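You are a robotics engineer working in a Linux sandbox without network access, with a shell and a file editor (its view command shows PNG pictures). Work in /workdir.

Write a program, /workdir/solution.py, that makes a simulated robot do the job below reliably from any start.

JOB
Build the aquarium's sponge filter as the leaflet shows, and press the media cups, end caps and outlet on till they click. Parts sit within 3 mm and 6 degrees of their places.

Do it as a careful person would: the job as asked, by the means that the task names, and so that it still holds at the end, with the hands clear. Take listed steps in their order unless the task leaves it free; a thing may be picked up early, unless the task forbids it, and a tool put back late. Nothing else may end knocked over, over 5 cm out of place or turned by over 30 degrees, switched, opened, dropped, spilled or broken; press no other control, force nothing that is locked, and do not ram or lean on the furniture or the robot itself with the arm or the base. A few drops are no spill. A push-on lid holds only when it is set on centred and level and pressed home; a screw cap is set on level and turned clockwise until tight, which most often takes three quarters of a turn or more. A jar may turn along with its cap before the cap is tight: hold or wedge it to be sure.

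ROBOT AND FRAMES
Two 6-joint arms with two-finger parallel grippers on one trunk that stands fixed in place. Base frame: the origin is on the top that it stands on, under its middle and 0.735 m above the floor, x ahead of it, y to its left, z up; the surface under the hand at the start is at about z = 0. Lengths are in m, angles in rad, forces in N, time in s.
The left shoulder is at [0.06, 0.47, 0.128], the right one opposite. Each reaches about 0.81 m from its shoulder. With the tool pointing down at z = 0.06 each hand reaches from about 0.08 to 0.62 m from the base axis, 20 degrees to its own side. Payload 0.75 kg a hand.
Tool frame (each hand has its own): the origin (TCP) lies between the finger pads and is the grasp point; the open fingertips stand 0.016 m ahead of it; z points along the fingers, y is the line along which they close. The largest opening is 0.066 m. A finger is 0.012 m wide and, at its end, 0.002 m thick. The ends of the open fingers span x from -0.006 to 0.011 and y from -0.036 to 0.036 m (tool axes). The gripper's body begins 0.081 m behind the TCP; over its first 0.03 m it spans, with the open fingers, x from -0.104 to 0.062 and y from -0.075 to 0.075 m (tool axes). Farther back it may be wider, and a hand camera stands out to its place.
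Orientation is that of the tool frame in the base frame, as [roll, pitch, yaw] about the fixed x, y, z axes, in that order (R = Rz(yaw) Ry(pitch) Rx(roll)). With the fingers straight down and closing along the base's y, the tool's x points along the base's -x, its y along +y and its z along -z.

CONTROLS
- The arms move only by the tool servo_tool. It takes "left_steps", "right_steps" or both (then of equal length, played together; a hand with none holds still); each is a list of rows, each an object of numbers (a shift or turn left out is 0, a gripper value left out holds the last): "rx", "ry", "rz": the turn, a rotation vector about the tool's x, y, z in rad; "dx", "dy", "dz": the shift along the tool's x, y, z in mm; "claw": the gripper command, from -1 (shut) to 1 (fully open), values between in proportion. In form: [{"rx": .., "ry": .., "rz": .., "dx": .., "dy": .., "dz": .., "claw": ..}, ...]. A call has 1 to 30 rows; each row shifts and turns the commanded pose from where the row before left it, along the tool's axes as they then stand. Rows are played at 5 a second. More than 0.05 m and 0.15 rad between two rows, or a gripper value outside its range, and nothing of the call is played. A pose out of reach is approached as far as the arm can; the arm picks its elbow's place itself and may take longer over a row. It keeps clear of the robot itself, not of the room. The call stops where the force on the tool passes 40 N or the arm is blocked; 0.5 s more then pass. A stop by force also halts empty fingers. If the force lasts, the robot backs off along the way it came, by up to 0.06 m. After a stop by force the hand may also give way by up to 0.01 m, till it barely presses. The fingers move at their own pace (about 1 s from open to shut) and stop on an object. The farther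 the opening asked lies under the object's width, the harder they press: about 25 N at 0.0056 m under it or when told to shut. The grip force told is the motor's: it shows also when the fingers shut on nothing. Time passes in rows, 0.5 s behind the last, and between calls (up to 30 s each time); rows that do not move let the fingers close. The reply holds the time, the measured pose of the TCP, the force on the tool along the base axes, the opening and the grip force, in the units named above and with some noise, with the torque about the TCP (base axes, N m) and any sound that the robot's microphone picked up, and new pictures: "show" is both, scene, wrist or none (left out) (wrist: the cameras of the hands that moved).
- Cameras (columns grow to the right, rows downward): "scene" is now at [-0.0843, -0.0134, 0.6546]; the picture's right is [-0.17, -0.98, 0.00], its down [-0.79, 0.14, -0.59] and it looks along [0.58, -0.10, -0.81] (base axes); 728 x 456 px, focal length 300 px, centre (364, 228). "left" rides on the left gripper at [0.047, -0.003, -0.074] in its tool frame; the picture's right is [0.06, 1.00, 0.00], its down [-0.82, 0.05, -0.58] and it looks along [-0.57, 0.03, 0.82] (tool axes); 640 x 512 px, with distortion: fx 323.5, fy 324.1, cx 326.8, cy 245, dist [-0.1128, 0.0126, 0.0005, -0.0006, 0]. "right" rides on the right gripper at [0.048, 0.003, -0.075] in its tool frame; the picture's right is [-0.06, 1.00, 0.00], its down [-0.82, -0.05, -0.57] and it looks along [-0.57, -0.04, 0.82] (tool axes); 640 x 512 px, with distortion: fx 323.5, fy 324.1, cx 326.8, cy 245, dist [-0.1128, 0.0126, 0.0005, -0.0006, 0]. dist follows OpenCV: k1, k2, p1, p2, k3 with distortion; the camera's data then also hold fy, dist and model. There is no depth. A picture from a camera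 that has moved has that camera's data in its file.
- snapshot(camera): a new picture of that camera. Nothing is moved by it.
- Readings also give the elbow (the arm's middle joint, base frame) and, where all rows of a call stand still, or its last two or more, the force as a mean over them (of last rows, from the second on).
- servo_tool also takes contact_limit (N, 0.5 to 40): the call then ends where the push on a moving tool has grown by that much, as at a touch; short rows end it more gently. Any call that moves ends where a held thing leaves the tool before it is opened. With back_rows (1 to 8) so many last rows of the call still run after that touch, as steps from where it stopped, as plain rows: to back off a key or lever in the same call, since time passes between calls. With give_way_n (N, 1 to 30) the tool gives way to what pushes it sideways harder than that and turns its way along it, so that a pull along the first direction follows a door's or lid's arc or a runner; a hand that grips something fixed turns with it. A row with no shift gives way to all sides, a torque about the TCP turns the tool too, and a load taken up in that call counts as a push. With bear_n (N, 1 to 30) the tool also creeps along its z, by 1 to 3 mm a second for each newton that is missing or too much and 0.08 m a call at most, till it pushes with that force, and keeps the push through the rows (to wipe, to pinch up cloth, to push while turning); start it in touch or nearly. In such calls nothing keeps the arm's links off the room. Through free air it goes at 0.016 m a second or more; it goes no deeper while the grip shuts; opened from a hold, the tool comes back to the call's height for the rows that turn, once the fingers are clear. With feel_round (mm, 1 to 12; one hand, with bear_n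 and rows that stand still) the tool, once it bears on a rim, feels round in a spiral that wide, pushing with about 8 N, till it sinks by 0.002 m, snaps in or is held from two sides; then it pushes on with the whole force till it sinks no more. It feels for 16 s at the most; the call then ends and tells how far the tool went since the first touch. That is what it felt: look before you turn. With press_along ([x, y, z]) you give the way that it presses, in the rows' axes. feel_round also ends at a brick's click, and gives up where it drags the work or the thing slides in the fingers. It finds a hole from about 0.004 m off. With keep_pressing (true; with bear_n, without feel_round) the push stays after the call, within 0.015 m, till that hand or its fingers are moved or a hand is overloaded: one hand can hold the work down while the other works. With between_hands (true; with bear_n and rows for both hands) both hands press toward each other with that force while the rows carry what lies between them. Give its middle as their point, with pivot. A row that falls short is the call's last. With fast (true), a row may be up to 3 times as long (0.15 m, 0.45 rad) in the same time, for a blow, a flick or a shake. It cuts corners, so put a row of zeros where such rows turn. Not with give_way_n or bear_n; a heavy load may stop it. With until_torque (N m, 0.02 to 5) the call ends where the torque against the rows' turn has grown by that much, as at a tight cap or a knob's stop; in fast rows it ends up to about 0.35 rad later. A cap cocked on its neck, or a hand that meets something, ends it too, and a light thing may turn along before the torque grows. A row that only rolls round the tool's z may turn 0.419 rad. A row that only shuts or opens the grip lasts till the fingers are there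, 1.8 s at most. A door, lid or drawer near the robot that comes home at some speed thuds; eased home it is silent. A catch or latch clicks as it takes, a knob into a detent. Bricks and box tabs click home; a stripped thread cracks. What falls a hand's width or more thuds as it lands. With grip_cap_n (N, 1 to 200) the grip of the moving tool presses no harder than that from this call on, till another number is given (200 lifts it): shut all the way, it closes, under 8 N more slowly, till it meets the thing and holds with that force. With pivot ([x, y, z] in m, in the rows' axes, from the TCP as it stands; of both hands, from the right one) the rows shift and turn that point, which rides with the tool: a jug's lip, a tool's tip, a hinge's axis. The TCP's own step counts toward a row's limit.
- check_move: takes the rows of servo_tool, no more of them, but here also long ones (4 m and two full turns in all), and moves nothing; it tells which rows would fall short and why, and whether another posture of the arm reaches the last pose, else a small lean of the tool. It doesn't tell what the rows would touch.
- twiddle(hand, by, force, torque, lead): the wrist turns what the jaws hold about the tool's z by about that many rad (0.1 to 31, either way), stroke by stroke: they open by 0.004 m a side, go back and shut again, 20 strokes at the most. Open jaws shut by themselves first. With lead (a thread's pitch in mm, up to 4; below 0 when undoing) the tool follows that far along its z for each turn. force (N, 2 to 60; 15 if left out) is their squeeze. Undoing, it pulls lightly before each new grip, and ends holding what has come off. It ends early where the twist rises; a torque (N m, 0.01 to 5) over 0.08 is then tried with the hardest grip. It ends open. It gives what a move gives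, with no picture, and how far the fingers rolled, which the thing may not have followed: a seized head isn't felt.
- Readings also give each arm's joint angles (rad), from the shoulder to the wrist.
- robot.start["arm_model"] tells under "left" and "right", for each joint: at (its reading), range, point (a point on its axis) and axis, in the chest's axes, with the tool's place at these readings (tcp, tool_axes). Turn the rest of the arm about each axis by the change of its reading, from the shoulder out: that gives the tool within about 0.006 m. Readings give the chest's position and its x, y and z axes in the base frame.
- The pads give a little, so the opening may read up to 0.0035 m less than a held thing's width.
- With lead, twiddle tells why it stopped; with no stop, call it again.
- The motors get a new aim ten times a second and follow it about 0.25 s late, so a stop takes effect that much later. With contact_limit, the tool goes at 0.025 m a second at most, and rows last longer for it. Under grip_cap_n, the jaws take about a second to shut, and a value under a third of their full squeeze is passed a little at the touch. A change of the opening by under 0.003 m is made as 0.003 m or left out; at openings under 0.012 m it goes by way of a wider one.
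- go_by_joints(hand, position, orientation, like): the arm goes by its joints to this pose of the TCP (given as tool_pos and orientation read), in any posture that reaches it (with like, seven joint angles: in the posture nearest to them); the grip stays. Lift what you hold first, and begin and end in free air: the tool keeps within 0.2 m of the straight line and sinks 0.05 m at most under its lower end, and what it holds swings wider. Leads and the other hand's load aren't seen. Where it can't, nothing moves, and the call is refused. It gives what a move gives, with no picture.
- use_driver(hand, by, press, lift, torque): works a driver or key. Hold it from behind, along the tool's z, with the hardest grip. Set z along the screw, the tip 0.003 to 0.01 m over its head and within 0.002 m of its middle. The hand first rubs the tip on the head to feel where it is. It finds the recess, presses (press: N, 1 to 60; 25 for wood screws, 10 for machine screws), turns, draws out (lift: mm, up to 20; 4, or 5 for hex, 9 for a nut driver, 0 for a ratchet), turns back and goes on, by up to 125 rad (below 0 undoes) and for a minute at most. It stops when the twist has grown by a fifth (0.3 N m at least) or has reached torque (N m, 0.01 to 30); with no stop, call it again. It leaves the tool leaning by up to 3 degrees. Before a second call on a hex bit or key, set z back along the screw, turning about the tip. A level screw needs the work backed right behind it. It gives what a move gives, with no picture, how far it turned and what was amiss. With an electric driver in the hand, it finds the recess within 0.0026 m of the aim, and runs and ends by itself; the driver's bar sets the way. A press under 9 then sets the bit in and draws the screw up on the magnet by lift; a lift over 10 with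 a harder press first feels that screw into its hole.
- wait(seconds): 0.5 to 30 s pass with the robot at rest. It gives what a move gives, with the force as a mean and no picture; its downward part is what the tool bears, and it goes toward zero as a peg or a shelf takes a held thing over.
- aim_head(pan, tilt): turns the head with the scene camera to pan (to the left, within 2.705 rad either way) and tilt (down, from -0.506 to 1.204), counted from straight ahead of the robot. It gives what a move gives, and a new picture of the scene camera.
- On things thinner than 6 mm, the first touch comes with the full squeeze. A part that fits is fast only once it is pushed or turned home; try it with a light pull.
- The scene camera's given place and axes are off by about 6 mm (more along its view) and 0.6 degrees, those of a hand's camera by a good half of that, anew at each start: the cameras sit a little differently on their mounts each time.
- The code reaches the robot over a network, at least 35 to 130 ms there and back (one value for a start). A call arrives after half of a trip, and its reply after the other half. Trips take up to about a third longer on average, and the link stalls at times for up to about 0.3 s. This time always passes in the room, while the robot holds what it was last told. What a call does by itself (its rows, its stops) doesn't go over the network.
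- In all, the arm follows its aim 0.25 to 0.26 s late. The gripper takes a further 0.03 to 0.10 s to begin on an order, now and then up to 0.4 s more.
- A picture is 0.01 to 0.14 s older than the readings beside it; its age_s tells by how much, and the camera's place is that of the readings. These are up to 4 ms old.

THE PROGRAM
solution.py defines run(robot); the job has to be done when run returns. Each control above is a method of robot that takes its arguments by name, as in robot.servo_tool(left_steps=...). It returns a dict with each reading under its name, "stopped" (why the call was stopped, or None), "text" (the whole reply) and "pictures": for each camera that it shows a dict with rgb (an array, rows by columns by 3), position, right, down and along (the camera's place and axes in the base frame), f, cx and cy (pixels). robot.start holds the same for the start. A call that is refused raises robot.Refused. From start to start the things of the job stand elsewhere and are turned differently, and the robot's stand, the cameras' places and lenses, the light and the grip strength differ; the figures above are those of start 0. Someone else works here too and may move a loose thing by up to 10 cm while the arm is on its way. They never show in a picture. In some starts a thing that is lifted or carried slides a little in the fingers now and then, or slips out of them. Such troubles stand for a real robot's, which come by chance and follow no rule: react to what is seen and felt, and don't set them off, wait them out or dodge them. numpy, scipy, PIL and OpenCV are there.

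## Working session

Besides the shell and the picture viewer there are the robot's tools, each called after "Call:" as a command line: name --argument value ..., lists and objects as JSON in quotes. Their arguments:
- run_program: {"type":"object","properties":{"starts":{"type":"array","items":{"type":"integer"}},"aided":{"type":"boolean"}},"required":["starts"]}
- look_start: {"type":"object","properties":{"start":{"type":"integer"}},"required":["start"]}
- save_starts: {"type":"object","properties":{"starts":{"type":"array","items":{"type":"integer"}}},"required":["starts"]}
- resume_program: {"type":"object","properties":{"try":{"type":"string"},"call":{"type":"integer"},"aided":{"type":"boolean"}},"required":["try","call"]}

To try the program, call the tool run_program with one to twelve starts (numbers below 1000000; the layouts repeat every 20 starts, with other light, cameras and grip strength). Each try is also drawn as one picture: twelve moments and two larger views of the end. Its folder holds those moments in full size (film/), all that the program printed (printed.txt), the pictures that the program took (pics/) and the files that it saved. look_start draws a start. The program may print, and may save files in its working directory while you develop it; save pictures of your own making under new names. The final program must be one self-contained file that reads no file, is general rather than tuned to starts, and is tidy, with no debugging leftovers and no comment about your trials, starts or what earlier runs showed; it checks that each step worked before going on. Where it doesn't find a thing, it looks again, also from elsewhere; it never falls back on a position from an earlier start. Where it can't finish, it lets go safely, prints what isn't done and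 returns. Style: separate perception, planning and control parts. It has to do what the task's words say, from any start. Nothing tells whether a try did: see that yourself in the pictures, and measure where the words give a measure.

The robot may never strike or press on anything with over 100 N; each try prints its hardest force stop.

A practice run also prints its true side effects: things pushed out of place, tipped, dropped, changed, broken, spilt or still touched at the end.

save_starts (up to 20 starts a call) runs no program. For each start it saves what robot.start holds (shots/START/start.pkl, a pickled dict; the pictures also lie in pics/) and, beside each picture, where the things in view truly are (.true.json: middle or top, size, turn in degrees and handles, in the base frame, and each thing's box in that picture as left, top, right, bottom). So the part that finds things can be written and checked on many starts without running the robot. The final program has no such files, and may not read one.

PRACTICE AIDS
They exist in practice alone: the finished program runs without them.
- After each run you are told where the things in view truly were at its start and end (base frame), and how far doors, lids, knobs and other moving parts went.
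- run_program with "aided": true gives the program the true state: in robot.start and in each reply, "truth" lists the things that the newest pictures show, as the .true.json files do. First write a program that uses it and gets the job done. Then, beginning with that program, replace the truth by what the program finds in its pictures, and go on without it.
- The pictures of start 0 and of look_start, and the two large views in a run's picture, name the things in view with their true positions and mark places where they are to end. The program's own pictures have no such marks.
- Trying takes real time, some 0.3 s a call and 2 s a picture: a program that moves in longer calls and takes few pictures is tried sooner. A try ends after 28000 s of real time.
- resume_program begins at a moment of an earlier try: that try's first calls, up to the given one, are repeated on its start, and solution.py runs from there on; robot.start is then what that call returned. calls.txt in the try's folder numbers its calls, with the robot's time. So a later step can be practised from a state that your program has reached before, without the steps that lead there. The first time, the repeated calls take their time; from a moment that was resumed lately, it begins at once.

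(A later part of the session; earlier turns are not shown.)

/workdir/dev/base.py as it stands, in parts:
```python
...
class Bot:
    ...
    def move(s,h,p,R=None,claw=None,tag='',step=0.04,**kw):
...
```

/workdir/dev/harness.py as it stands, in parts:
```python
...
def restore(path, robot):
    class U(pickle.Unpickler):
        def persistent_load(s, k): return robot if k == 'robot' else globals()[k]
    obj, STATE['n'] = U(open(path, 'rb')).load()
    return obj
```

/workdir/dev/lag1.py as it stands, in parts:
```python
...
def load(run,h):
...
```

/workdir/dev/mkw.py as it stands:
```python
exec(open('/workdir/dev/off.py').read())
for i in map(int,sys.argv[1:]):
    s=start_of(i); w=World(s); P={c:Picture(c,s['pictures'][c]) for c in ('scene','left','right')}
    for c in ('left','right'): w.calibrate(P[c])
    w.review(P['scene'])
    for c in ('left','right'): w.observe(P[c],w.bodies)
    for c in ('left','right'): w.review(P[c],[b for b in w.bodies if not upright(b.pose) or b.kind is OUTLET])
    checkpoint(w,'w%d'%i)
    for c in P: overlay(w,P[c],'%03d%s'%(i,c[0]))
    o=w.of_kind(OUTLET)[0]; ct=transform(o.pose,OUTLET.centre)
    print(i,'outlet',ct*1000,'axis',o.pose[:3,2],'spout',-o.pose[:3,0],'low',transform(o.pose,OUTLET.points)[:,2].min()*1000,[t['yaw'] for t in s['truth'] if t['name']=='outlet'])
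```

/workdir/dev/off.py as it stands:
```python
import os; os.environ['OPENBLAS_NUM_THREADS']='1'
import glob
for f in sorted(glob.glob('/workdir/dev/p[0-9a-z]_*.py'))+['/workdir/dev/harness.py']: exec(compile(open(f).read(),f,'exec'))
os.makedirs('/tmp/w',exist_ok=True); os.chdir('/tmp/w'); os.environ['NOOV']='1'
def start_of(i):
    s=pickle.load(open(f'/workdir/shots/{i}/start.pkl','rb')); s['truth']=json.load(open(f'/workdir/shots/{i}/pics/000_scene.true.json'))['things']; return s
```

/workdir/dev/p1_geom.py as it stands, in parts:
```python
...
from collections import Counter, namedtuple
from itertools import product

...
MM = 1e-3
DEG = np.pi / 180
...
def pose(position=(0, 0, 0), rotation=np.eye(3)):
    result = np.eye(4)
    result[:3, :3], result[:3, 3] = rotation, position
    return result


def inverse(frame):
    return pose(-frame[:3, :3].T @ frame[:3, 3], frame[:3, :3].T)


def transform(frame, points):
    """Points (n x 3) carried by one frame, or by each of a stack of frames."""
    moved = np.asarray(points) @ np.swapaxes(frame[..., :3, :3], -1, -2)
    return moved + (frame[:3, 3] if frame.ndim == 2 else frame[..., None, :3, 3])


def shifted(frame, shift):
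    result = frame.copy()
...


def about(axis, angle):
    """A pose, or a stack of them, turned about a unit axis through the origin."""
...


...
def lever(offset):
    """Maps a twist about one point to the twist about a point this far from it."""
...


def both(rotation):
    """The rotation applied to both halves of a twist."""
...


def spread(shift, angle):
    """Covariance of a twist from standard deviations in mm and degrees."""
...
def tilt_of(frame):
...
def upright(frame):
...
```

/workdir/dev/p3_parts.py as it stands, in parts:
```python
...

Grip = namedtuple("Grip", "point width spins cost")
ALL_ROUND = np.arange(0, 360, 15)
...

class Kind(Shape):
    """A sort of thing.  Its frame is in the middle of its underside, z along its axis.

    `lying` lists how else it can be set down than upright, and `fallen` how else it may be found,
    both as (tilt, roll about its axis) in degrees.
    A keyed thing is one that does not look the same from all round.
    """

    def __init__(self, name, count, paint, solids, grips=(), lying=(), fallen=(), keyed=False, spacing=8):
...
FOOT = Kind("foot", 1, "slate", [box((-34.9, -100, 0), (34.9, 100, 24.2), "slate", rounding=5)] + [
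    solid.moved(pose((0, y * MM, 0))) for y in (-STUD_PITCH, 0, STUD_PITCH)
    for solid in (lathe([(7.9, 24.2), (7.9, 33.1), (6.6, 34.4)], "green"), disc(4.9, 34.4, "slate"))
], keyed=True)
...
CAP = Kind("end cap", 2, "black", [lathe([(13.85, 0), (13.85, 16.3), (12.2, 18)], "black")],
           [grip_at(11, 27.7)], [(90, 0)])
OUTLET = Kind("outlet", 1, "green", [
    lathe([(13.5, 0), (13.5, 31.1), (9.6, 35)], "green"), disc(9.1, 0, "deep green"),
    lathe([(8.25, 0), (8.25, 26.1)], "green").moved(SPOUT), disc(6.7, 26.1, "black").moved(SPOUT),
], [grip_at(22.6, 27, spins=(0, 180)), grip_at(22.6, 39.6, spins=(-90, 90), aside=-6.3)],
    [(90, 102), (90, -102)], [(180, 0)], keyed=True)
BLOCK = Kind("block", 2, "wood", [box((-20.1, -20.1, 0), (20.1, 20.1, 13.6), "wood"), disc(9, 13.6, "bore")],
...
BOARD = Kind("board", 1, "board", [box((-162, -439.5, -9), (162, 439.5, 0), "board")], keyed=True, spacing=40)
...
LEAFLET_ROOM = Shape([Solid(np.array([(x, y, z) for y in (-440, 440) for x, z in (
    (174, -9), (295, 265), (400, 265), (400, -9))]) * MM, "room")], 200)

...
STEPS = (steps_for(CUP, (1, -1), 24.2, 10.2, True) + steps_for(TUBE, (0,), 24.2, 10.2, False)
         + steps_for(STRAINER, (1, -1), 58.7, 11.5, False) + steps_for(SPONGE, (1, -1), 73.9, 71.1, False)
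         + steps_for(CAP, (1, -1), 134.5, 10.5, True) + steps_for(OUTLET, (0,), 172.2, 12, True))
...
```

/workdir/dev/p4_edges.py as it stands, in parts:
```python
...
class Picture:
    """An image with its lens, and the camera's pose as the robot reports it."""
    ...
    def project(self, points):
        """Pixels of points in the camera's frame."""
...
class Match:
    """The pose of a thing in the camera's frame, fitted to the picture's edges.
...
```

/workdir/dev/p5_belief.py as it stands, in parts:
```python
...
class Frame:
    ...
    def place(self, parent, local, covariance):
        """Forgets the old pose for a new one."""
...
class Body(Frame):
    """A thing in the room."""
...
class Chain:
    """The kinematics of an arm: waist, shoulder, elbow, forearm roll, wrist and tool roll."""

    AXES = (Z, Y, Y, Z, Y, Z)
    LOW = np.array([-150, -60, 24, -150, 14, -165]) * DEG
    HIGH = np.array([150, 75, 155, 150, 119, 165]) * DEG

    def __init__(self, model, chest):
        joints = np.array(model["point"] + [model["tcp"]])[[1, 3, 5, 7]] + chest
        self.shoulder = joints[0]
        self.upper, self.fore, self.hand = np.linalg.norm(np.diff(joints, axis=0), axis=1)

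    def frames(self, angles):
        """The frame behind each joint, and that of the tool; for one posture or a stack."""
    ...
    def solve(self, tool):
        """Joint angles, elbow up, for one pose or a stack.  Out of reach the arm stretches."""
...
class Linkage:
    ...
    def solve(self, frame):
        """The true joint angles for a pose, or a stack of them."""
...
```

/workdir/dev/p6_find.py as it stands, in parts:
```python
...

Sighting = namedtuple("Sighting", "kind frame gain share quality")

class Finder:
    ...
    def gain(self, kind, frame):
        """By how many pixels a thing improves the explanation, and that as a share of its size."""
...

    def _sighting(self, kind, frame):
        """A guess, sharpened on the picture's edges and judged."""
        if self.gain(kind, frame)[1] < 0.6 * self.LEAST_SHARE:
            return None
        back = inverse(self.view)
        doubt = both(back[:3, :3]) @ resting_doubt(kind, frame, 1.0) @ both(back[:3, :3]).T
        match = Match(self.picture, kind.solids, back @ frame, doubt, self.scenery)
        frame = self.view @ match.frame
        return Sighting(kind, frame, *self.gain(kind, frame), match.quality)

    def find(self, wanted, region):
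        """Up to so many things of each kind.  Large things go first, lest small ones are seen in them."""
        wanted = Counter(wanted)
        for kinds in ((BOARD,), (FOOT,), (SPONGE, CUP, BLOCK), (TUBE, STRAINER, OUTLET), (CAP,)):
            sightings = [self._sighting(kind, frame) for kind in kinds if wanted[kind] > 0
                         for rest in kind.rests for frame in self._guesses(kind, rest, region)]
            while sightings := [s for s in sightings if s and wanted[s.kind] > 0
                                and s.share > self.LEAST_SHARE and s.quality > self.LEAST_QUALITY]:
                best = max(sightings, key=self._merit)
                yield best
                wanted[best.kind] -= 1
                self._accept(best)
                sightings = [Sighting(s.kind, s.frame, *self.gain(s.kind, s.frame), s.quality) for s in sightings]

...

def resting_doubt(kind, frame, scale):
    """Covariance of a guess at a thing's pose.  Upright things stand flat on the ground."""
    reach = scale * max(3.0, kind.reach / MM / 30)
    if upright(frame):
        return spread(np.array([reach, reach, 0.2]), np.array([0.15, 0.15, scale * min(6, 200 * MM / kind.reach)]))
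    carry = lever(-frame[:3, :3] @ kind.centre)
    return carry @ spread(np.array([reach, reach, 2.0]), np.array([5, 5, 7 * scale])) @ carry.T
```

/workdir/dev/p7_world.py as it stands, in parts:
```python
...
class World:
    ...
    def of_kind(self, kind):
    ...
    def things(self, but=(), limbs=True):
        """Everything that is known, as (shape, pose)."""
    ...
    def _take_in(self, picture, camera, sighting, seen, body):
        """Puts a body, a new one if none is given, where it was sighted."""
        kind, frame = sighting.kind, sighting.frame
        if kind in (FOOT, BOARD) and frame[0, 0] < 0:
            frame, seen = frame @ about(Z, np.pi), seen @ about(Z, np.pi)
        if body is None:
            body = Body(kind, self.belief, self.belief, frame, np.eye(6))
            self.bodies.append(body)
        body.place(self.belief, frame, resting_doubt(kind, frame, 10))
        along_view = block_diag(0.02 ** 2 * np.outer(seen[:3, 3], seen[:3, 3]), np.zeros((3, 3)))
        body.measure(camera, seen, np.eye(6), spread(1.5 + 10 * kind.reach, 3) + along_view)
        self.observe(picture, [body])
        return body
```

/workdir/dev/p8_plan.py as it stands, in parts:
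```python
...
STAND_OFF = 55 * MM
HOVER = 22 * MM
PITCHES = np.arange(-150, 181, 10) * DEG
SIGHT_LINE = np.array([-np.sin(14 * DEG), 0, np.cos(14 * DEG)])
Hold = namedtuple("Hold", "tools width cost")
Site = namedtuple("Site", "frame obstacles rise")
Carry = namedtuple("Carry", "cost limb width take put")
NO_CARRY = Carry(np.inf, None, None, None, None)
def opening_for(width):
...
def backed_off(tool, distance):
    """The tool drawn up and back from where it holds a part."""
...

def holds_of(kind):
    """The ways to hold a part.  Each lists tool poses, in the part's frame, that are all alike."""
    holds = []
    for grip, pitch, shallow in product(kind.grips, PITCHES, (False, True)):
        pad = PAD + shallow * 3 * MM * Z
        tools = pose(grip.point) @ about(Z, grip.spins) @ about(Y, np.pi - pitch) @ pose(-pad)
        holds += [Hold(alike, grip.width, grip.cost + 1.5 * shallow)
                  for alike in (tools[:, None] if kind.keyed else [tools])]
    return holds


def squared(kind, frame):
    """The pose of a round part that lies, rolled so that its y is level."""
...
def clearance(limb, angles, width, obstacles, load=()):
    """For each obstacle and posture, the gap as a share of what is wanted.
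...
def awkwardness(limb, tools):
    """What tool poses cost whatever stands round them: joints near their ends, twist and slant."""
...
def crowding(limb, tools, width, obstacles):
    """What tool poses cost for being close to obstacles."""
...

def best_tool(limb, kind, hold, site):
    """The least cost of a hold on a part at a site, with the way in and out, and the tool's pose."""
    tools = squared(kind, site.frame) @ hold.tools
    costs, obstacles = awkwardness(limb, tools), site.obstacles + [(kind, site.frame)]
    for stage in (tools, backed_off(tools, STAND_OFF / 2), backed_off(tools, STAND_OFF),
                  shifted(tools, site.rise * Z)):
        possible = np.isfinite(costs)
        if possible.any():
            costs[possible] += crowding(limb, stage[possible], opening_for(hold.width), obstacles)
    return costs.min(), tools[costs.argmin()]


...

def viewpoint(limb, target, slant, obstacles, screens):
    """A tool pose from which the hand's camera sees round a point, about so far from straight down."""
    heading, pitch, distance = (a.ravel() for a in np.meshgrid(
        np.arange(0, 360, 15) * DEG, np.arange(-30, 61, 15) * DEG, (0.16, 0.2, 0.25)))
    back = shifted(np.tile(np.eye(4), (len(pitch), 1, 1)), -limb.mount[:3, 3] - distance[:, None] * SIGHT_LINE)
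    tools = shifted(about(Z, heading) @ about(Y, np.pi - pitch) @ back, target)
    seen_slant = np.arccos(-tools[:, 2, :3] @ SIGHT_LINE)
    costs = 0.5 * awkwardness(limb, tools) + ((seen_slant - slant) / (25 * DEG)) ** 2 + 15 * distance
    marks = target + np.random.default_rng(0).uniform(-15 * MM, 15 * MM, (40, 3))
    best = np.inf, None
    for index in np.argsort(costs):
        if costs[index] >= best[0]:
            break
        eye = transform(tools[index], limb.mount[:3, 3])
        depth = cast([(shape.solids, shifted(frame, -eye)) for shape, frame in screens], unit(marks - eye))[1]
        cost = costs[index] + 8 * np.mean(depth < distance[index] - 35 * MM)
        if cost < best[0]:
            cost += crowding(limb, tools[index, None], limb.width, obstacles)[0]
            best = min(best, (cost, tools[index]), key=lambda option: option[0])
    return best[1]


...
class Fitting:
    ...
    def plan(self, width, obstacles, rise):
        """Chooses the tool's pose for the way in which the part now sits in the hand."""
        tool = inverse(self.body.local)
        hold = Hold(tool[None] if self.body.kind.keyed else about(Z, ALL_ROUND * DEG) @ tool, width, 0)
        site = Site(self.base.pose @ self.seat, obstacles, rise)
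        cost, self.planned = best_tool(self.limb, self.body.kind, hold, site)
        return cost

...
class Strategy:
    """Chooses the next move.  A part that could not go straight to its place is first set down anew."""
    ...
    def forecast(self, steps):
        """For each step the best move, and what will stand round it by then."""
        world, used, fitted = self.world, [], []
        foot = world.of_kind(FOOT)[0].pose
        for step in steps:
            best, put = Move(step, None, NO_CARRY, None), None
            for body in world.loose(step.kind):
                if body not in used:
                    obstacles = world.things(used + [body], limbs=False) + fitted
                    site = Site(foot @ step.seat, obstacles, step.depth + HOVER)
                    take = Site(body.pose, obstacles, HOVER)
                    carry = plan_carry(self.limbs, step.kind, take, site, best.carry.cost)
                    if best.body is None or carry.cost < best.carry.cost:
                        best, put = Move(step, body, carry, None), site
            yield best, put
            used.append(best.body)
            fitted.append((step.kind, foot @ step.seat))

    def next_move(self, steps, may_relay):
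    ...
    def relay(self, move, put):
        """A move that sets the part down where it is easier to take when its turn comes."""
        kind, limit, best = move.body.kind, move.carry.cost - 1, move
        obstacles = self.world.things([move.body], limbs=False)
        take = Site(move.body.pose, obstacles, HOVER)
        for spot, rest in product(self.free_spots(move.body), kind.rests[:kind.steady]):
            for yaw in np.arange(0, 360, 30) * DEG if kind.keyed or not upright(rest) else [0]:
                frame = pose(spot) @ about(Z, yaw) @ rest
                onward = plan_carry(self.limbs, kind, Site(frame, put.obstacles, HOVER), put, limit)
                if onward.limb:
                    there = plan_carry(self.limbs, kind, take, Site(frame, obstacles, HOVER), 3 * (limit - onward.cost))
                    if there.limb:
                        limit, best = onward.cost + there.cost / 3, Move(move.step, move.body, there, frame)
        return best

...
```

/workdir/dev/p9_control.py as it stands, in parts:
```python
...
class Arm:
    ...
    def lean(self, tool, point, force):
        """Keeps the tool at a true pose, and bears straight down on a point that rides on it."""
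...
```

```bash
cd /workdir/dev; python3 - <<'E'
s=open('p8_plan.py').read()
s=s.replace('''Site = namedtuple("Site", "frame obstacles rise")
''','')
s=s.replace("def holds_of(kind):","@cache\ndef holds_of(kind):")
old=s[s.index('def best_tool('):s.index('def viewpoint(')]
s=s.replace(old,'''class Site:
    """A part at some pose among obstacles, with the height by which it has to come and go."""

    def __init__(self, kind, frame, obstacles, rise=HOVER):
        self.kind, self.frame, self.rise = kind, squared(kind, frame), rise
        self.obstacles = obstacles
        self.least, self.best = cache(self._least), cache(self._best)

    def _least(self, limb):
        """For each hold, a cost that it cannot fall below."""
        return awkwardness(limb, self.frame @ np.array([hold.tools for hold in holds_of(self.kind)])).min(1)

    def _best(self, limb, index):
        return self.judge(limb, holds_of(self.kind)[index])

    def judge(self, limb, hold):
        """The least cost of a hold, with the way in and out, and the tool's pose for it."""
        tools = self.frame @ hold.tools
        costs, obstacles = awkwardness(limb, tools), self.obstacles + [(self.kind, self.frame)]
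        for stage in (tools, backed_off(tools, STAND_OFF / 2), backed_off(tools, STAND_OFF),
                      shifted(tools, self.rise * Z)):
            possible = np.isfinite(costs)
            if possible.any():
                costs[possible] += crowding(limb, stage[possible], opening_for(hold.width), obstacles)
        return costs.min(), tools[costs.argmin()]


def plan_carry(limbs, take, put, limit=np.inf):
    """The best way to bring a part from one site to another, if one costs less than the limit."""
    holds, best = holds_of(take.kind), NO_CARRY
    options = [(hold.cost + take.least(limb)[index] + put.least(limb)[index], index, limb)
               for limb in limbs for index, hold in enumerate(holds)]
    for least, index, limb in sorted(options, key=lambda option: option[0]):
        if least >= limit:
            break
        taking, start = take.best(limb, index)
        if least - take.least(limb)[index] + taking < limit:
            putting, end = put.best(limb, index)
            if holds[index].cost + taking + putting < limit:
                limit = holds[index].cost + taking + putting
                best = Carry(limit, limb, holds[index].width, start, end)
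    return best


''')
s=s.replace('''        site = Site(self.base.pose @ self.seat, obstacles, rise)
        cost, self.planned = best_tool(self.limb, self.body.kind, hold, site)
''','''        site = Site(self.body.kind, self.base.pose @ self.seat, obstacles, rise)
        cost, self.planned = site.judge(self.limb, hold)
''')
s=s.replace('''site = Site(foot @ step.seat, obstacles, step.depth + HOVER)
                    take = Site(body.pose, obstacles, HOVER)
                    carry = plan_carry(self.limbs, step.kind, take, site, best.carry.cost)''','''site = Site(step.kind, foot @ step.seat, obstacles, step.depth + HOVER)
                    carry = plan_carry(self.limbs, Site(step.kind, body.pose, obstacles), site, best.carry.cost)''')
s=s.replace("take = Site(move.body.pose, obstacles, HOVER)","take = Site(kind, move.body.pose, obstacles)")
s=s.replace("plan_carry(self.limbs, kind, Site(frame, put.obstacles, HOVER), put, limit)","plan_carry(self.limbs, Site(kind, frame, put.obstacles), put, limit)")
s=s.replace("plan_carry(self.limbs, kind, take, Site(frame, obstacles, HOVER), 3 * (limit - onward.cost))","plan_carry(self.limbs, take, Site(kind, frame, obstacles), 3 * (limit - onward.cost))")
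s=s.replace("min(),\n","min(),\n")
open('p8_plan.py','w').write(s)
s=open('p1_geom.py').read()
s=s.replace("from itertools","from functools import cache\nfrom itertools",1)
open('p1_geom.py','w').write(s)

s=open('p6_find.py').read()
s=s.replace('"kind frame gain share quality")','"kind rest frame quality gain share")')
s=s.replace('''    def _sighting(self, kind, frame):
        """A guess, sharpened on the picture's edges and judged."""
        if self.gain(kind, frame)[1] < 0.6 * self.LEAST_SHARE:
            return None
        back = inverse(self.view)
        doubt = both(back[:3, :3]) @ resting_doubt(kind, frame, 1.0) @ both(back[:3, :3]).T
        match = Match(self.picture, kind.solids, back @ frame, doubt, self.scenery)
        frame = self.view @ match.frame
        return Sighting(kind, frame, *self.gain(kind, frame), match.quality)
''','''    def _sighting(self, kind, rest):
        """A guess, sharpened on the picture's edges and judged."""
        if self.gain(kind, rest)[1] < 0.6 * self.LEAST_SHARE:
            return None
        back = inverse(self.view)
        doubt = both(back[:3, :3]) @ resting_doubt(kind, rest, 1, not upright(rest)) @ both(back[:3, :3]).T
        match = Match(self.picture, kind.solids, back @ rest, doubt, self.scenery)
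        frame = self.view @ match.frame
        return Sighting(kind, rest, frame, match.quality, *self.gain(kind, frame))
''')
s=s.replace("[Sighting(s.kind, s.frame, *self.gain(s.kind, s.frame), s.quality) for s in sightings]","[Sighting(*s[:4], *self.gain(s.kind, s.frame)) for s in sightings]")
s=s[:s.index('def resting_doubt')]+'''def resting_doubt(kind, frame, scale, leaning):
    """Covariance of a guess at a thing's pose, which either rests flat on the ground or may lean."""
    reach, yaw = scale * max(3.0, kind.reach / MM / 30), scale * min(7, 200 * MM / kind.reach)
    height, tilt = (2.0, 5) if leaning else (0.2, 0.15) if upright(frame) else (0.6, 2)
    carry = lever(-frame[:3, :3] @ kind.centre)
    return carry @ spread(np.array([reach, reach, height]), np.array([tilt, tilt, yaw])) @ carry.T
'''
open('p6_find.py','w').write(s)
s=open('p7_world.py').read()
old=s[s.index("        kind, frame = sighting.kind, sighting.frame"):s.index("        along_view =")]
s=s.replace(old,'''        kind, rest, frame = sighting[:3]
        if kind in (FOOT, BOARD) and frame[0, 0] < 0:
            rest, frame, seen = (each @ about(Z, np.pi) for each in (rest, frame, seen))
        if body is None:
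            body = Body(kind, self.belief, self.belief, frame, np.eye(6))
            self.bodies.append(body)
        leaning = (abs(tilt_of(frame) - tilt_of(rest)) > 6 * DEG or 0.2 < abs(rest[2, 2]) < 0.9
                   or transform(frame, kind.centre)[2] > transform(rest, kind.centre)[2] + 4 * MM)
        rest = frame if leaning else rest
        body.place(self.belief, rest, resting_doubt(kind, rest, 10, leaning))
''')
open('p7_world.py','w').write(s)
E
(python3 mkw.py 0 1 2 3 4 5 6 7 8 9 > /tmp/f1 2>&1 & python3 mkw.py 10 11 12 13 14 15 16 17 18 19 > /tmp/f2 2>&1; wait); cat /tmp/f1 /tmp/f2
cat > plan3.py <<'E'
exec(open('/workdir/dev/off.py').read())
for i,K in ((4,CAP),(6,OUTLET),(14,OUTLET),(16,OUTLET),(17,OUTLET)):
    w=restore(f'/tmp/w/ck_w{i}_0.pkl',None)
    for b in w.of_kind(K):
        S=Site(K,b.pose,w.things([b],limbs=False)); t=time.time()
        R=[(S.best(l,k)[0],l.side,180-tilt_of(S.best(l,k)[1])/DEG,180-tilt_of(h.tools[0])/DEG,h.cost) for l in w.limbs.values() for k,h in enumerate(holds_of(K))]
        print(i,b.pose[:3,3]*1000,tilt_of(b.pose)/DEG,'%.1fs'%(time.time()-t),[('%.1f %s %d %d %.1f'%r) for r in sorted(R)[:6]])
E
python3 plan3.py
```

```text
0 outlet [ 470.4  -121.96   20.92] axis [ 1.    0.07 -0.05] spout [-0.08  0.99 -0.13] low 7.748312314198147 [94.0]
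1 outlet [415.26 -93.46  21.04] axis [-0.05 -1.    0.03] spout [ 0.98 -0.05 -0.17] low 8.266645540375908 [-3.0]
2 outlet [416.18 -85.65  20.85] axis [ 1.    0.09 -0.02] spout [-0.09  0.98 -0.17] low 8.450671905769653 [94.0]
3 outlet [484.59 -41.3   21.17] axis [-0.86 -0.51  0.02] spout [ 0.5  -0.84 -0.22] low 9.02600192621972 [-60.0]
4 outlet [419.52 -73.01  20.71] axis [ 0.95 -0.3  -0.03] spout [ 0.29  0.95 -0.14] low 7.90533128544253 [72.0]
5 outlet [431.73 -30.86  21.39] axis [ 0.49  0.87 -0.03] spout [-0.86  0.48 -0.17] low 8.854254431371547 [153.0]
6 outlet [509.25 -38.29  21.  ] axis [-0.82 -0.57  0.03] spout [ 0.55 -0.8  -0.23] low 8.746017637835099 [-56.0]
7 outlet [449.01 -89.38  20.96] axis [-0.98 -0.18  0.02] spout [ 0.17 -0.96 -0.21] low 8.858717689070081 [-80.0]
8 outlet [ 444.29 -165.08   20.71] axis [ 0.97  0.26 -0.02] spout [-0.26  0.95 -0.18] low 8.419841969724958 [105.0]
9 outlet [ 438.62 -120.96   20.87] axis [ 0.99  0.15 -0.06] spout [-0.16  0.98 -0.15] low 7.807214772043483 [98.0]
10 outlet [ 421.96 -235.1    20.9 ] axis [ 0.99 -0.16 -0.01] spout [ 0.15  0.97 -0.17] low 8.565709590811021 [81.0]
11 outlet [ 458.4  -187.27   20.69] axis [-0.24 -0.97  0.01] spout [ 0.96 -0.24 -0.16] low 8.255261655083784 [-14.0]
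12 outlet [447.85  -5.14  20.77] axis [-0.85  0.53  0.  ] spout [-0.53 -0.83 -0.17] low 8.511979316524362 [-122.0]
13 outlet [ 514.48 -161.21   20.88] axis [-1.   -0.02  0.01] spout [ 0.02 -0.98 -0.21] low 8.79933916620658 [-90.0]
14 outlet [ 372.41 -228.3    21.02] axis [ 0.94 -0.35 -0.03] spout [ 0.34  0.93 -0.16] low 8.36864215765445 [71.0]
15 outlet [442.4  -97.02  20.86] axis [-0.73 -0.68  0.06] spout [ 0.66 -0.73 -0.19] low 7.7739926487489335 [-47.0]
16 outlet [ 510.62 -198.1    21.45] axis [ 0.17 -0.98  0.03] spout [ 0.97  0.17 -0.17] low 8.850755337206719 [11.0]
17 outlet [ 480.3  -117.85   20.72] axis [ 0.54 -0.84 -0.01] spout [ 0.83  0.53 -0.15] low 8.30840515887996 [32.0]
18 outlet [ 414.22 -105.5    21.03] axis [-0.84 -0.55  0.02] spout [ 0.53 -0.82 -0.23] low 8.767909906868969 [-57.0]
19 outlet [ 424.09 -102.48   20.72] axis [ 0.99  0.1  -0.02] spout [-0.11  0.98 -0.16] low 8.264349351119241 [96.0]
4 [292.31 331.53   8.9 ] 0.03152358168554989 1.1s ['0.1 left 20 19 1.5', '0.1 left 20 19 1.5', '0.2 left 10 9 1.5', '0.2 left 9 9 1.5', '0.2 left 30 29 1.5', '0.3 left 30 29 1.5']
4 [ 519.63 -190.24    8.98] 0.0022719606538642747 1.0s ['0.1 right 29 29 1.5', '0.3 right 29 29 0.0', '0.5 right 19 19 1.5', '0.5 right 29 29 1.5', '0.7 right 39 40 1.5', '0.8 right 19 19 1.5']
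6 [520.14 -23.26  21.97] 88.14077617339565 0.1s ['inf left 13 89 0.0', 'inf left 13 89 1.5', 'inf left 13 90 0.0', 'inf left 13 90 1.5', 'inf left 15 80 0.0', 'inf left 15 80 1.5']
14 [ 353.9  -227.99   22.65] 91.76567533295774 0.3s ['inf left 9 89 0.0', 'inf left 9 89 1.5', 'inf left 9 90 0.0', 'inf left 9 90 1.5', 'inf left 12 99 0.0', 'inf left 12 99 1.5']
16 [ 501.45 -181.94   22.14] 88.43192345082998 0.2s ['inf left 10 89 0.0', 'inf left 10 89 1.5', 'inf left 10 90 0.0', 'inf left 10 90 1.5', 'inf left 12 80 0.0', 'inf left 12 80 1.5']
17 [ 465.65 -106.48   21.93] 90.52288722917109 0.2s ['inf left 8 89 0.0', 'inf left 8 89 1.5', 'inf left 8 90 0.0', 'inf left 8 90 1.5', 'inf left 12 99 0.0', 'inf left 12 99 1.5']
```

```bash
cd /workdir/dev; cat > plan3.py <<'E'
exec(open('/workdir/dev/off.py').read())
def nm(sh):
    for k,v in globals().items():
        if v is sh: return k
for i in (6,14,16,17):
    w=restore(f'/tmp/w/ck_w{i}_0.pkl',None); b=w.of_kind(OUTLET)[0]; l=w.limbs['right']
    ob=w.things([b],limbs=False)+[(OUTLET,b.pose)]
    for h in holds_of(OUTLET):
        T=b.pose@h.tools; a=awkwardness(l,T)[0]
        if np.isfinite(a) and 180-tilt_of(T[0])/DEG<25:
            sh=clearance(l,l.linkage.solve(T),opening_for(h.width),ob)[:,0]
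            print(i,'%.1f slant %d'%(a,180-tilt_of(T[0])/DEG),h.cost,[(nm(o[0]),round(x,2)) for o,x in zip(ob,sh) if x<1.2])
E
python3 plan3.py
```

```text
6 1.5 slant 15 0.0 [('BOARD', np.float64(0.11)), ('CAP', np.float64(0.72)), ('LEAFLET_ROOM', np.float64(-1.23))]
6 1.5 slant 15 1.5 [('BOARD', np.float64(0.83)), ('CAP', np.float64(0.95)), ('LEAFLET_ROOM', np.float64(-1.16))]
6 0.0 slant 22 0.0 [('BOARD', np.float64(-0.04)), ('STRAINER', np.float64(1.06)), ('CAP', np.float64(0.42)), ('LEAFLET_ROOM', np.float64(-0.02))]
6 0.0 slant 22 1.5 [('BOARD', np.float64(0.65)), ('STRAINER', np.float64(1.18)), ('CAP', np.float64(0.62)), ('LEAFLET_ROOM', np.float64(0.07))]
14 0.1 slant 20 0.0 [('BOARD', np.float64(0.32)), ('BLOCK', np.float64(-0.83))]
14 0.1 slant 20 1.5 [('BOARD', np.float64(1.02)), ('BLOCK', np.float64(-1.05))]
14 0.1 slant 12 0.0 [('BOARD', np.float64(0.47)), ('BLOCK', np.float64(-0.75))]
14 0.1 slant 12 1.5 [('BOARD', np.float64(1.2)), ('BLOCK', np.float64(-1.13))]
14 0.2 slant 9 0.0 [('BOARD', np.float64(0.6)), ('BLOCK', np.float64(-0.73))]
14 0.2 slant 9 1.5 [('BLOCK', np.float64(-1.07))]
14 0.1 slant 14 0.0 [('BOARD', np.float64(0.41)), ('BLOCK', np.float64(-0.92))]
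14 0.1 slant 14 1.5 [('BOARD', np.float64(1.13)), ('BLOCK', np.float64(-0.98))]
14 0.0 slant 23 0.0 [('BOARD', np.float64(0.27)), ('CUP', np.float64(0.95)), ('BLOCK', np.float64(-1.11))]
14 0.0 slant 23 1.5 [('BOARD', np.float64(0.96)), ('CUP', np.float64(1.04)), ('BLOCK', np.float64(-0.92))]
14 0.0 slant 23 0.0 [('BOARD', np.float64(0.27)), ('CUP', np.float64(0.63)), ('BLOCK', np.float64(-1.09))]
14 0.0 slant 23 1.5 [('BOARD', np.float64(0.96)), ('CUP', np.float64(0.72)), ('BLOCK', np.float64(-1.03))]
14 0.1 slant 14 0.0 [('BOARD', np.float64(0.41)), ('BLOCK', np.float64(-0.89))]
14 0.1 slant 14 1.5 [('BOARD', np.float64(1.13)), ('BLOCK', np.float64(-1.06))]
14 0.2 slant 9 0.0 [('BOARD', np.float64(0.6)), ('BLOCK', np.float64(-0.72))]
14 0.2 slant 9 1.5 [('BLOCK', np.float64(-1.03))]
14 0.1 slant 12 0.0 [('BOARD', np.float64(0.47)), ('BLOCK', np.float64(-0.66))]
14 0.1 slant 12 1.5 [('BOARD', np.float64(1.2)), ('BLOCK', np.float64(-1.01))]
14 0.1 slant 20 0.0 [('BOARD', np.float64(0.32)), ('BLOCK', np.float64(-0.74))]
14 0.1 slant 20 1.5 [('BOARD', np.float64(1.02)), ('BLOCK', np.float64(-1.0))]
16 2.0 slant 23 0.0 [('BOARD', np.float64(0.91)), ('CUP', np.float64(0.82)), ('LEAFLET_ROOM', np.float64(-0.68))]
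16 0.7 slant 15 0.0 [('BOARD', np.float64(0.89)), ('LEAFLET_ROOM', np.float64(-0.84))]
16 0.8 slant 15 1.5 [('LEAFLET_ROOM', np.float64(-0.78))]
16 0.3 slant 10 0.0 [('BOARD', np.float64(0.87)), ('LEAFLET_ROOM', np.float64(-1.04))]
16 0.3 slant 10 1.5 [('LEAFLET_ROOM', np.float64(-0.99))]
16 0.1 slant 12 0.0 [('BOARD', np.float64(0.9)), ('LEAFLET_ROOM', np.float64(-1.27))]
16 0.1 slant 12 1.5 [('LEAFLET_ROOM', np.float64(-1.23))]
16 0.1 slant 20 0.0 [('BOARD', np.float64(0.97)), ('LEAFLET_ROOM', np.float64(-1.54))]
16 0.1 slant 20 1.5 [('LEAFLET_ROOM', np.float64(-1.5))]
16 0.1 slant 20 0.0 [('BOARD', np.float64(1.15)), ('LEAFLET_ROOM', np.float64(-1.61))]
16 0.1 slant 20 1.5 [('LEAFLET_ROOM', np.float64(-1.58))]
16 0.1 slant 12 0.0 [('BOARD', np.float64(0.9)), ('LEAFLET_ROOM', np.float64(-1.34))]
16 0.1 slant 12 1.5 [('LEAFLET_ROOM', np.float64(-1.29))]
16 0.3 slant 10 0.0 [('BOARD', np.float64(0.87)), ('LEAFLET_ROOM', np.float64(-1.09))]
16 0.3 slant 10 1.5 [('LEAFLET_ROOM', np.float64(-1.04))]
16 0.6 slant 15 0.0 [('BOARD', np.float64(0.89)), ('LEAFLET_ROOM', np.float64(-0.87))]
16 0.6 slant 15 1.5 [('LEAFLET_ROOM', np.float64(-0.82))]
16 1.7 slant 23 0.0 [('BOARD', np.float64(0.91)), ('LEAFLET_ROOM', np.float64(-0.7))]
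16 1.9 slant 23 1.5 [('BOARD', np.float64(1.04)), ('LEAFLET_ROOM', np.float64(-0.64))]
17 1.7 slant 8 0.0 [('BOARD', np.float64(0.53)), ('LEAFLET_ROOM', np.float64(0.89))]
17 1.8 slant 8 1.5 [('LEAFLET_ROOM', np.float64(0.95))]
17 1.1 slant 13 0.0 [('BOARD', np.float64(0.34)), ('LEAFLET_ROOM', np.float64(0.31))]
17 1.2 slant 13 1.5 [('BOARD', np.float64(1.07)), ('LEAFLET_ROOM', np.float64(0.35))]
17 0.7 slant 22 0.0 [('BOARD', np.float64(0.2)), ('LEAFLET_ROOM', np.float64(-0.28))]
17 0.8 slant 22 1.5 [('BOARD', np.float64(0.89)), ('LEAFLET_ROOM', np.float64(-0.26))]
17 0.7 slant 22 0.0 [('BOARD', np.float64(0.2)), ('LEAFLET_ROOM', np.float64(-1.13))]
17 0.8 slant 22 1.5 [('BOARD', np.float64(0.89)), ('LEAFLET_ROOM', np.float64(-1.12))]
17 1.1 slant 13 0.0 [('BOARD', np.float64(0.34)), ('LEAFLET_ROOM', np.float64(-0.4))]
17 1.2 slant 13 1.5 [('BOARD', np.float64(1.07)), ('LEAFLET_ROOM', np.float64(-0.37))]
17 1.7 slant 8 0.0 [('BOARD', np.float64(0.53)), ('LEAFLET_ROOM', np.float64(0.4))]
17 1.8 slant 8 1.5 [('LEAFLET_ROOM', np.float64(0.45))]
```

```bash
cd /workdir; python3 - <<'E'
import json,pickle
for i in range(20):
    T=json.load(open(f'shots/{i}/pics/000_scene.true.json'))['things']
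    print(i,[(t['centre'],t['size'],t['yaw'],t['tilt']) for t in T if t['name']=='leaflet'],[t['centre'][1] for t in T if t['name']=='work board'])
s=pickle.load(open('shots/0/start.pkl','rb')); print(s['arm_model']['left']['range'])
E
```

```text
0 [([0.643, -0.093, 0.133], [0.42, 0.193, 0.265], -89.0, 0)] [-0.015]
1 [([0.658, 0.015, 0.133], [0.42, 0.193, 0.265], -92.0, 0)] [-0.015]
2 [([0.654, 0.049, 0.133], [0.42, 0.193, 0.265], -89.0, 0)] [-0.015]
3 [([0.667, 0.064, 0.133], [0.42, 0.193, 0.265], -90.0, 0)] [0.085]
4 [([0.664, -0.027, 0.133], [0.42, 0.193, 0.265], -90.0, 0)] [-0.015]
5 [([0.652, 0.047, 0.133], [0.42, 0.193, 0.265], -93.0, 0)] [-0.015]
6 [([0.655, 0.018, 0.133], [0.42, 0.193, 0.265], -89.0, 0)] [-0.015]
7 [([0.665, 0.011, 0.133], [0.42, 0.193, 0.265], -90.0, 0)] [-0.015]
8 [([0.662, -0.003, 0.133], [0.42, 0.193, 0.265], -89.0, 0)] [-0.015]
9 [([0.661, -0.078, 0.133], [0.42, 0.193, 0.265], -89.0, 0)] [-0.065]
10 [([0.663, -0.127, 0.133], [0.42, 0.193, 0.265], -89.0, 0)] [-0.015]
11 [([0.659, -0.055, 0.133], [0.42, 0.193, 0.265], -91.0, 0)] [-0.015]
12 [([0.642, -0.028, 0.133], [0.42, 0.193, 0.265], -91.0, 0)] [0.035]
13 [([0.656, -0.014, 0.133], [0.42, 0.193, 0.265], -89.0, 0)] [-0.015]
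14 [([0.666, -0.027, 0.133], [0.42, 0.193, 0.265], -91.0, 0)] [-0.015]
15 [([0.662, 0.008, 0.133], [0.42, 0.193, 0.265], -88.0, 0)] [0.035]
16 [([0.653, 0.055, 0.133], [0.42, 0.193, 0.265], -91.0, 0)] [-0.015]
17 [([0.655, 0.044, 0.133], [0.42, 0.193, 0.265], -87.0, 0)] [0.085]
18 [([0.659, -0.089, 0.133], [0.42, 0.193, 0.265], -90.0, 0)] [-0.065]
19 [([0.656, -0.077, 0.133], [0.42, 0.193, 0.265], -93.0, 0)] [-0.065]
[[-3.05433, 3.05433], [-1.81514, 1.22173], [0.0, 0.0], [0.03491, 3.10669], [-3.05433, 3.05433], [-1.8326, 2.19911], [-3.05433, 3.05433]]
```

```bash
cd /workdir/dev; cat > leaf.py <<'E'
exec(open('/workdir/dev/off.py').read())
ims=[]
for i in (0,1,12,10):
    s=start_of(i); w=restore(f'/tmp/w/ck_w{i}_0.pkl',None); p=Picture('scene',s['pictures']['scene']); V=inverse(w.head.pose)
    t=[t for t in s['truth'] if t['name']=='leaflet'][0]; F=pose([*t['centre'][:2],0])@about(Z,(t['yaw']+90)*DEG)
    im=cv2.resize(p.rgb.astype(np.uint8)[...,::-1],None,fx=3,fy=3,interpolation=cv2.INTER_CUBIC)
    for y in (-.21,.21):
        for x,z,c in [(-.0965,0,(0,0,255))]+[(x,.265,(0,255,0) if abs(x)>1e-6 else (255,0,0)) for x in (-.03,0,.03,.06,.0965)]:
            q=(p.project(transform(V@F,np.array([x,y,z])))+.5)*3; cv2.circle(im,tuple(q.astype(int)),3,c,-1)
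    c=((p.project(transform(V@F,np.array([0,0,.15])))+.5)*3).astype(int); ims.append(cv2.getRectSubPix(im,(700,480),(float(c[0]),float(c[1]))))
cv2.imwrite('/tmp/a.png',np.vstack([np.hstack(ims[:2]),np.hstack(ims[2:])]))
E
python3 leaf.py
```

```text
(no output)
```

View /tmp/a.png

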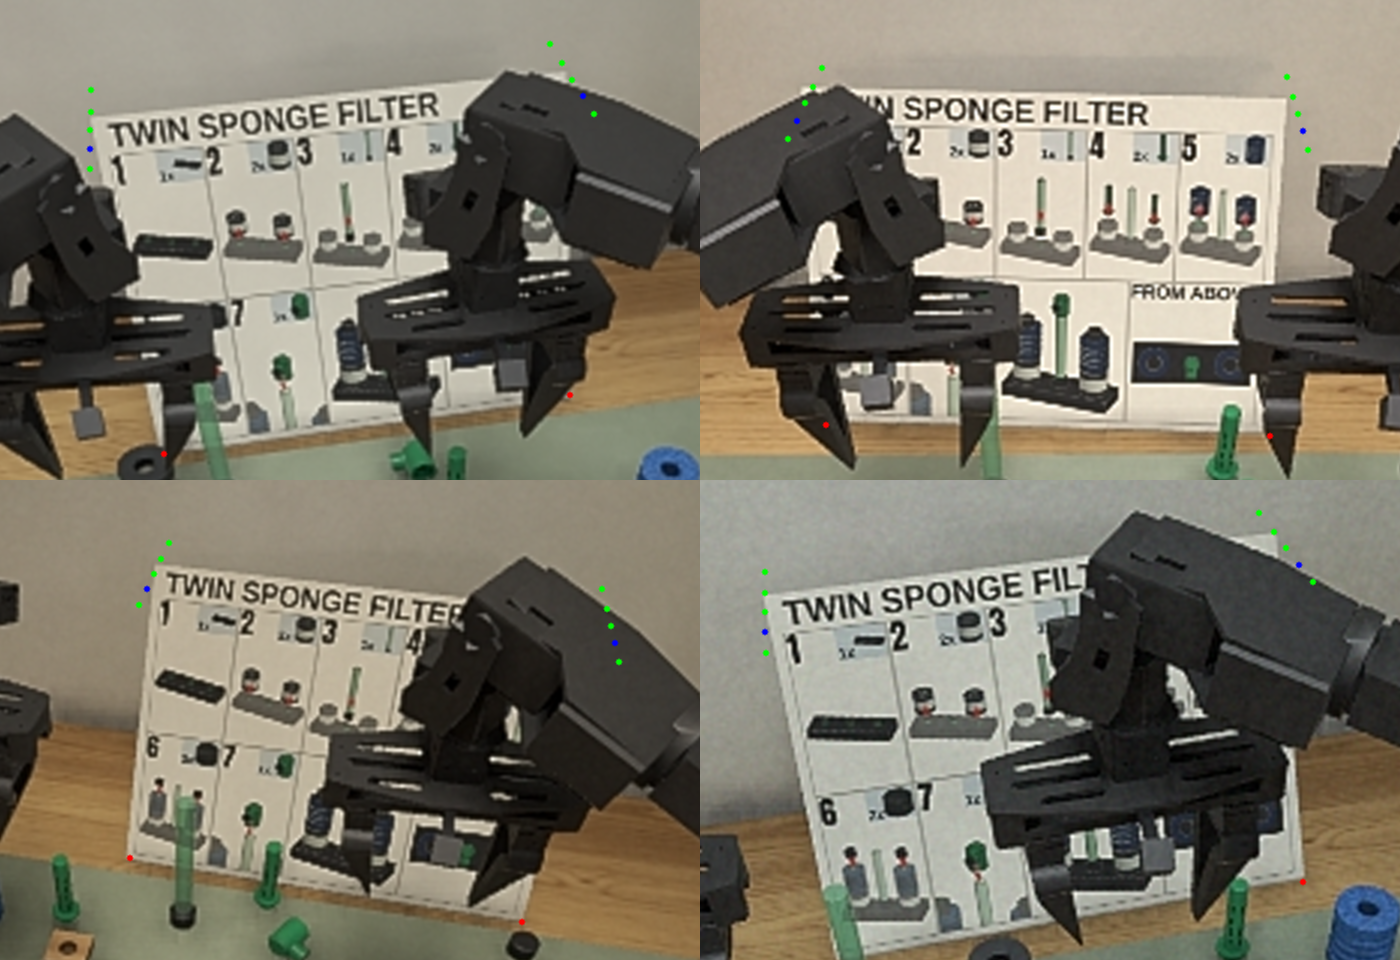

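```bash
cd /workdir/dev; python3 - <<'E'
s=open('p3_parts.py').read()
s=s.replace("(174, -9), (295, 265), (400, 265), (400, -9))","(184, -9), (334, 256), (420, 256), (420, -9))")
old=s[s.index('Grip = namedtuple'):s.index('class Kind(')]
s=s.replace(old,'''Grip = namedtuple("Grip", "frames width cost")
ALL_ROUND = about(Z, np.arange(0, 360, 15) * DEG)


def grip_at(height, width, cost=0.0, turns=ALL_ROUND, aside=0.0):
    """A place to take a part (mm).  The jaws close along the y axis of any of the turns."""
    return Grip(pose(np.array([aside, 0, height]) * MM) @ turns, width * MM, cost)


''')
old=s[s.index("], [grip_at(22.6, 27"):s.index("    [(90, 102)")]
s=s.replace(old,'''], [grip_at(22.6, 27, 0, about(Z, [0, np.pi])), grip_at(22.6, 39.6, 0, about(Z, [-np.pi / 2, np.pi / 2]), -6.3),
    grip_at(17.5, 35, 1, about(X, [-np.pi / 2, np.pi / 2]))],
''')
s=s.replace("(90, 102), (90, -102)","(90, 100), (90, -100)")
open('p3_parts.py','w').write(s)
s=open('p8_plan.py').read()
s=s.replace("pose(grip.point) @ about(Z, grip.spins) @ about(Y","grip.frames @ about(Y").replace("about(Z, ALL_ROUND * DEG) @ tool","ALL_ROUND @ tool").replace("np.arange(-150, 181, 10)","np.arange(-170, 181, 10)")
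open('p8_plan.py','w').write(s)
s=open('p5_belief.py').read()
s=s.replace("14, -165]","14, -167]").replace("119, 165]","119, 167]")
open('p5_belief.py','w').write(s)
E
cat > plan2.py <<'E'
exec(open('/workdir/dev/off.py').read())
for i in map(int,sys.argv[1:]):
    w=restore(f'/tmp/w/ck_w{i}_0.pkl',None)
    foot=w.of_kind(FOOT)[0]; print(i,end=': '); t=time.time(); S=Strategy(w); steps=list(STEPS); n=Counter()
    o=w.of_kind(OUTLET)[0].pose; print('outlet axis %d'%np.degrees(np.arctan2(o[1,2],o[0,2])),end=' ')
    while steps:
        m=S.next_move(steps,lambda b:n[b]<3); c=m.carry
        if m.spot is not None or c.cost>2 or m.step.kind is OUTLET:
            print('%d:'%(10-len(steps))+m.step.kind.name.split()[-1][:3]+('' if m.body and upright(m.body.pose) else '_'),'%s%.1f/%d/%d w%d'%(c.limb.side[0],c.cost,180-tilt_of(c.take)/DEG,180-tilt_of(c.put)/DEG,c.width*1000) if c.limb else 'NONE','' if m.spot is None else '-> %s t%d'%((m.spot[:2,3]*1000).round(),tilt_of(m.spot)/DEG),end=', ')
        if m.spot is not None: m.body.place(w.belief,m.spot,spread(.1,.1)); n[m.body]+=1
        else:
            steps.pop(0)
            if m.body: m.body.place(foot,m.step.seat,spread(.1,.1))
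    print('%.0fs'%(time.time()-t),flush=True)
E
(timeout 560 python3 plan2.py 0 1 2 3 4 5 6 7 8 9 > /tmp/f1 2>&1 & timeout 560 python3 plan2.py 10 11 12 13 14 15 16 17 18 19 > /tmp/f2 2>&1; wait); cat /tmp/f1 /tmp/f2
```

```text
0: outlet axis 4 0:out_ r2.6/10/14 w39 -> [ 306. -250.] t90, 9:out_ r3.7/41/50 w39 , 38s
1: outlet axis -92 9:out_ r3.4/38/49 w39 , 43s
2: outlet axis 5 0:out_ r1.5/20/19 w35 -> [ 313. -355.] t90, 8:cap_ r2.0/39/60 w27 , 9:out_ r3.5/41/50 w39 , 35s
3: outlet axis -149 9:out_ r4.0/31/60 w39 , 55s
4: outlet axis -17 0:out_ r2.1/12/10 w35 -> [ 299. -327.] t90, 9:out_ r3.6/41/50 w39 , 58s
5: outlet axis 60 0:out_ r3.6/29/31 w39 -> [ 242. -172.] t90, 9:out_ r3.7/41/50 w39 , 48s
6: outlet axis -145 9:out_ r4.3/30/59 w39 , 39s
7: outlet axis -169 0:out_ r1.9/8/10 w35 -> [ 230. -336.] t90, 9:out_ r3.6/41/50 w39 , 54s
8: outlet axis 14 0:out_ r2.6/10/10 w39 -> [ 239. -192.] t90, 9:out_ r3.6/41/49 w39 , 57s
9: outlet axis 8 0:out_ r1.7/11/10 w35 -> [ 253. -212.] t90, 4:str_ r3.5/46/49 w15 , 9:out_ r3.7/41/49 w39 , 64s
10: outlet axis -9 9:out_ r4.4/32/59 w39 , 26s
11: outlet axis -103 9:out_ r3.9/30/60 w39 , 34s
12: outlet axis 147 0:out_ l4.8/31/59 w39 -> [250. 171.] t0, 9:out l0.1/19/20 w27 , 46s
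13: outlet axis -178 4:str_ r4.2/24/70 w15 , 5:out_ r4.5/31/59 w39 -> [ 257. -224.] t0, 9:out r0.3/19/20 w39 , 71s
14: outlet axis -20 0:out_ r1.7/10/10 w35 -> [ 233. -196.] t90, 9:out_ r3.7/41/50 w39 , 47s
15: outlet axis -137 9:out_ r3.8/28/60 w39 , 36s
16: outlet axis -79 0:out_ r1.4/20/19 w35 -> [ 258. -279.] t90, 9:out_ r3.6/41/50 w39 , 47s
17: outlet axis -57 0:out_ r1.5/21/19 w35 -> [ 381. -167.] t90, 9:out_ r3.6/41/50 w39 , 45s
18: outlet axis -146 0:out_ r1.3/23/19 w35 -> [ 353. -318.] t90, 8:cap l2.7/39/39 w27 , 9:out_ r3.7/41/50 w39 , 52s
19: outlet axis 5 0:out_ r2.6/12/14 w39 -> [ 242. -194.] t90, 8:cap l3.0/39/40 w27 , 9:out_ r3.7/41/49 w39 , 53s
```

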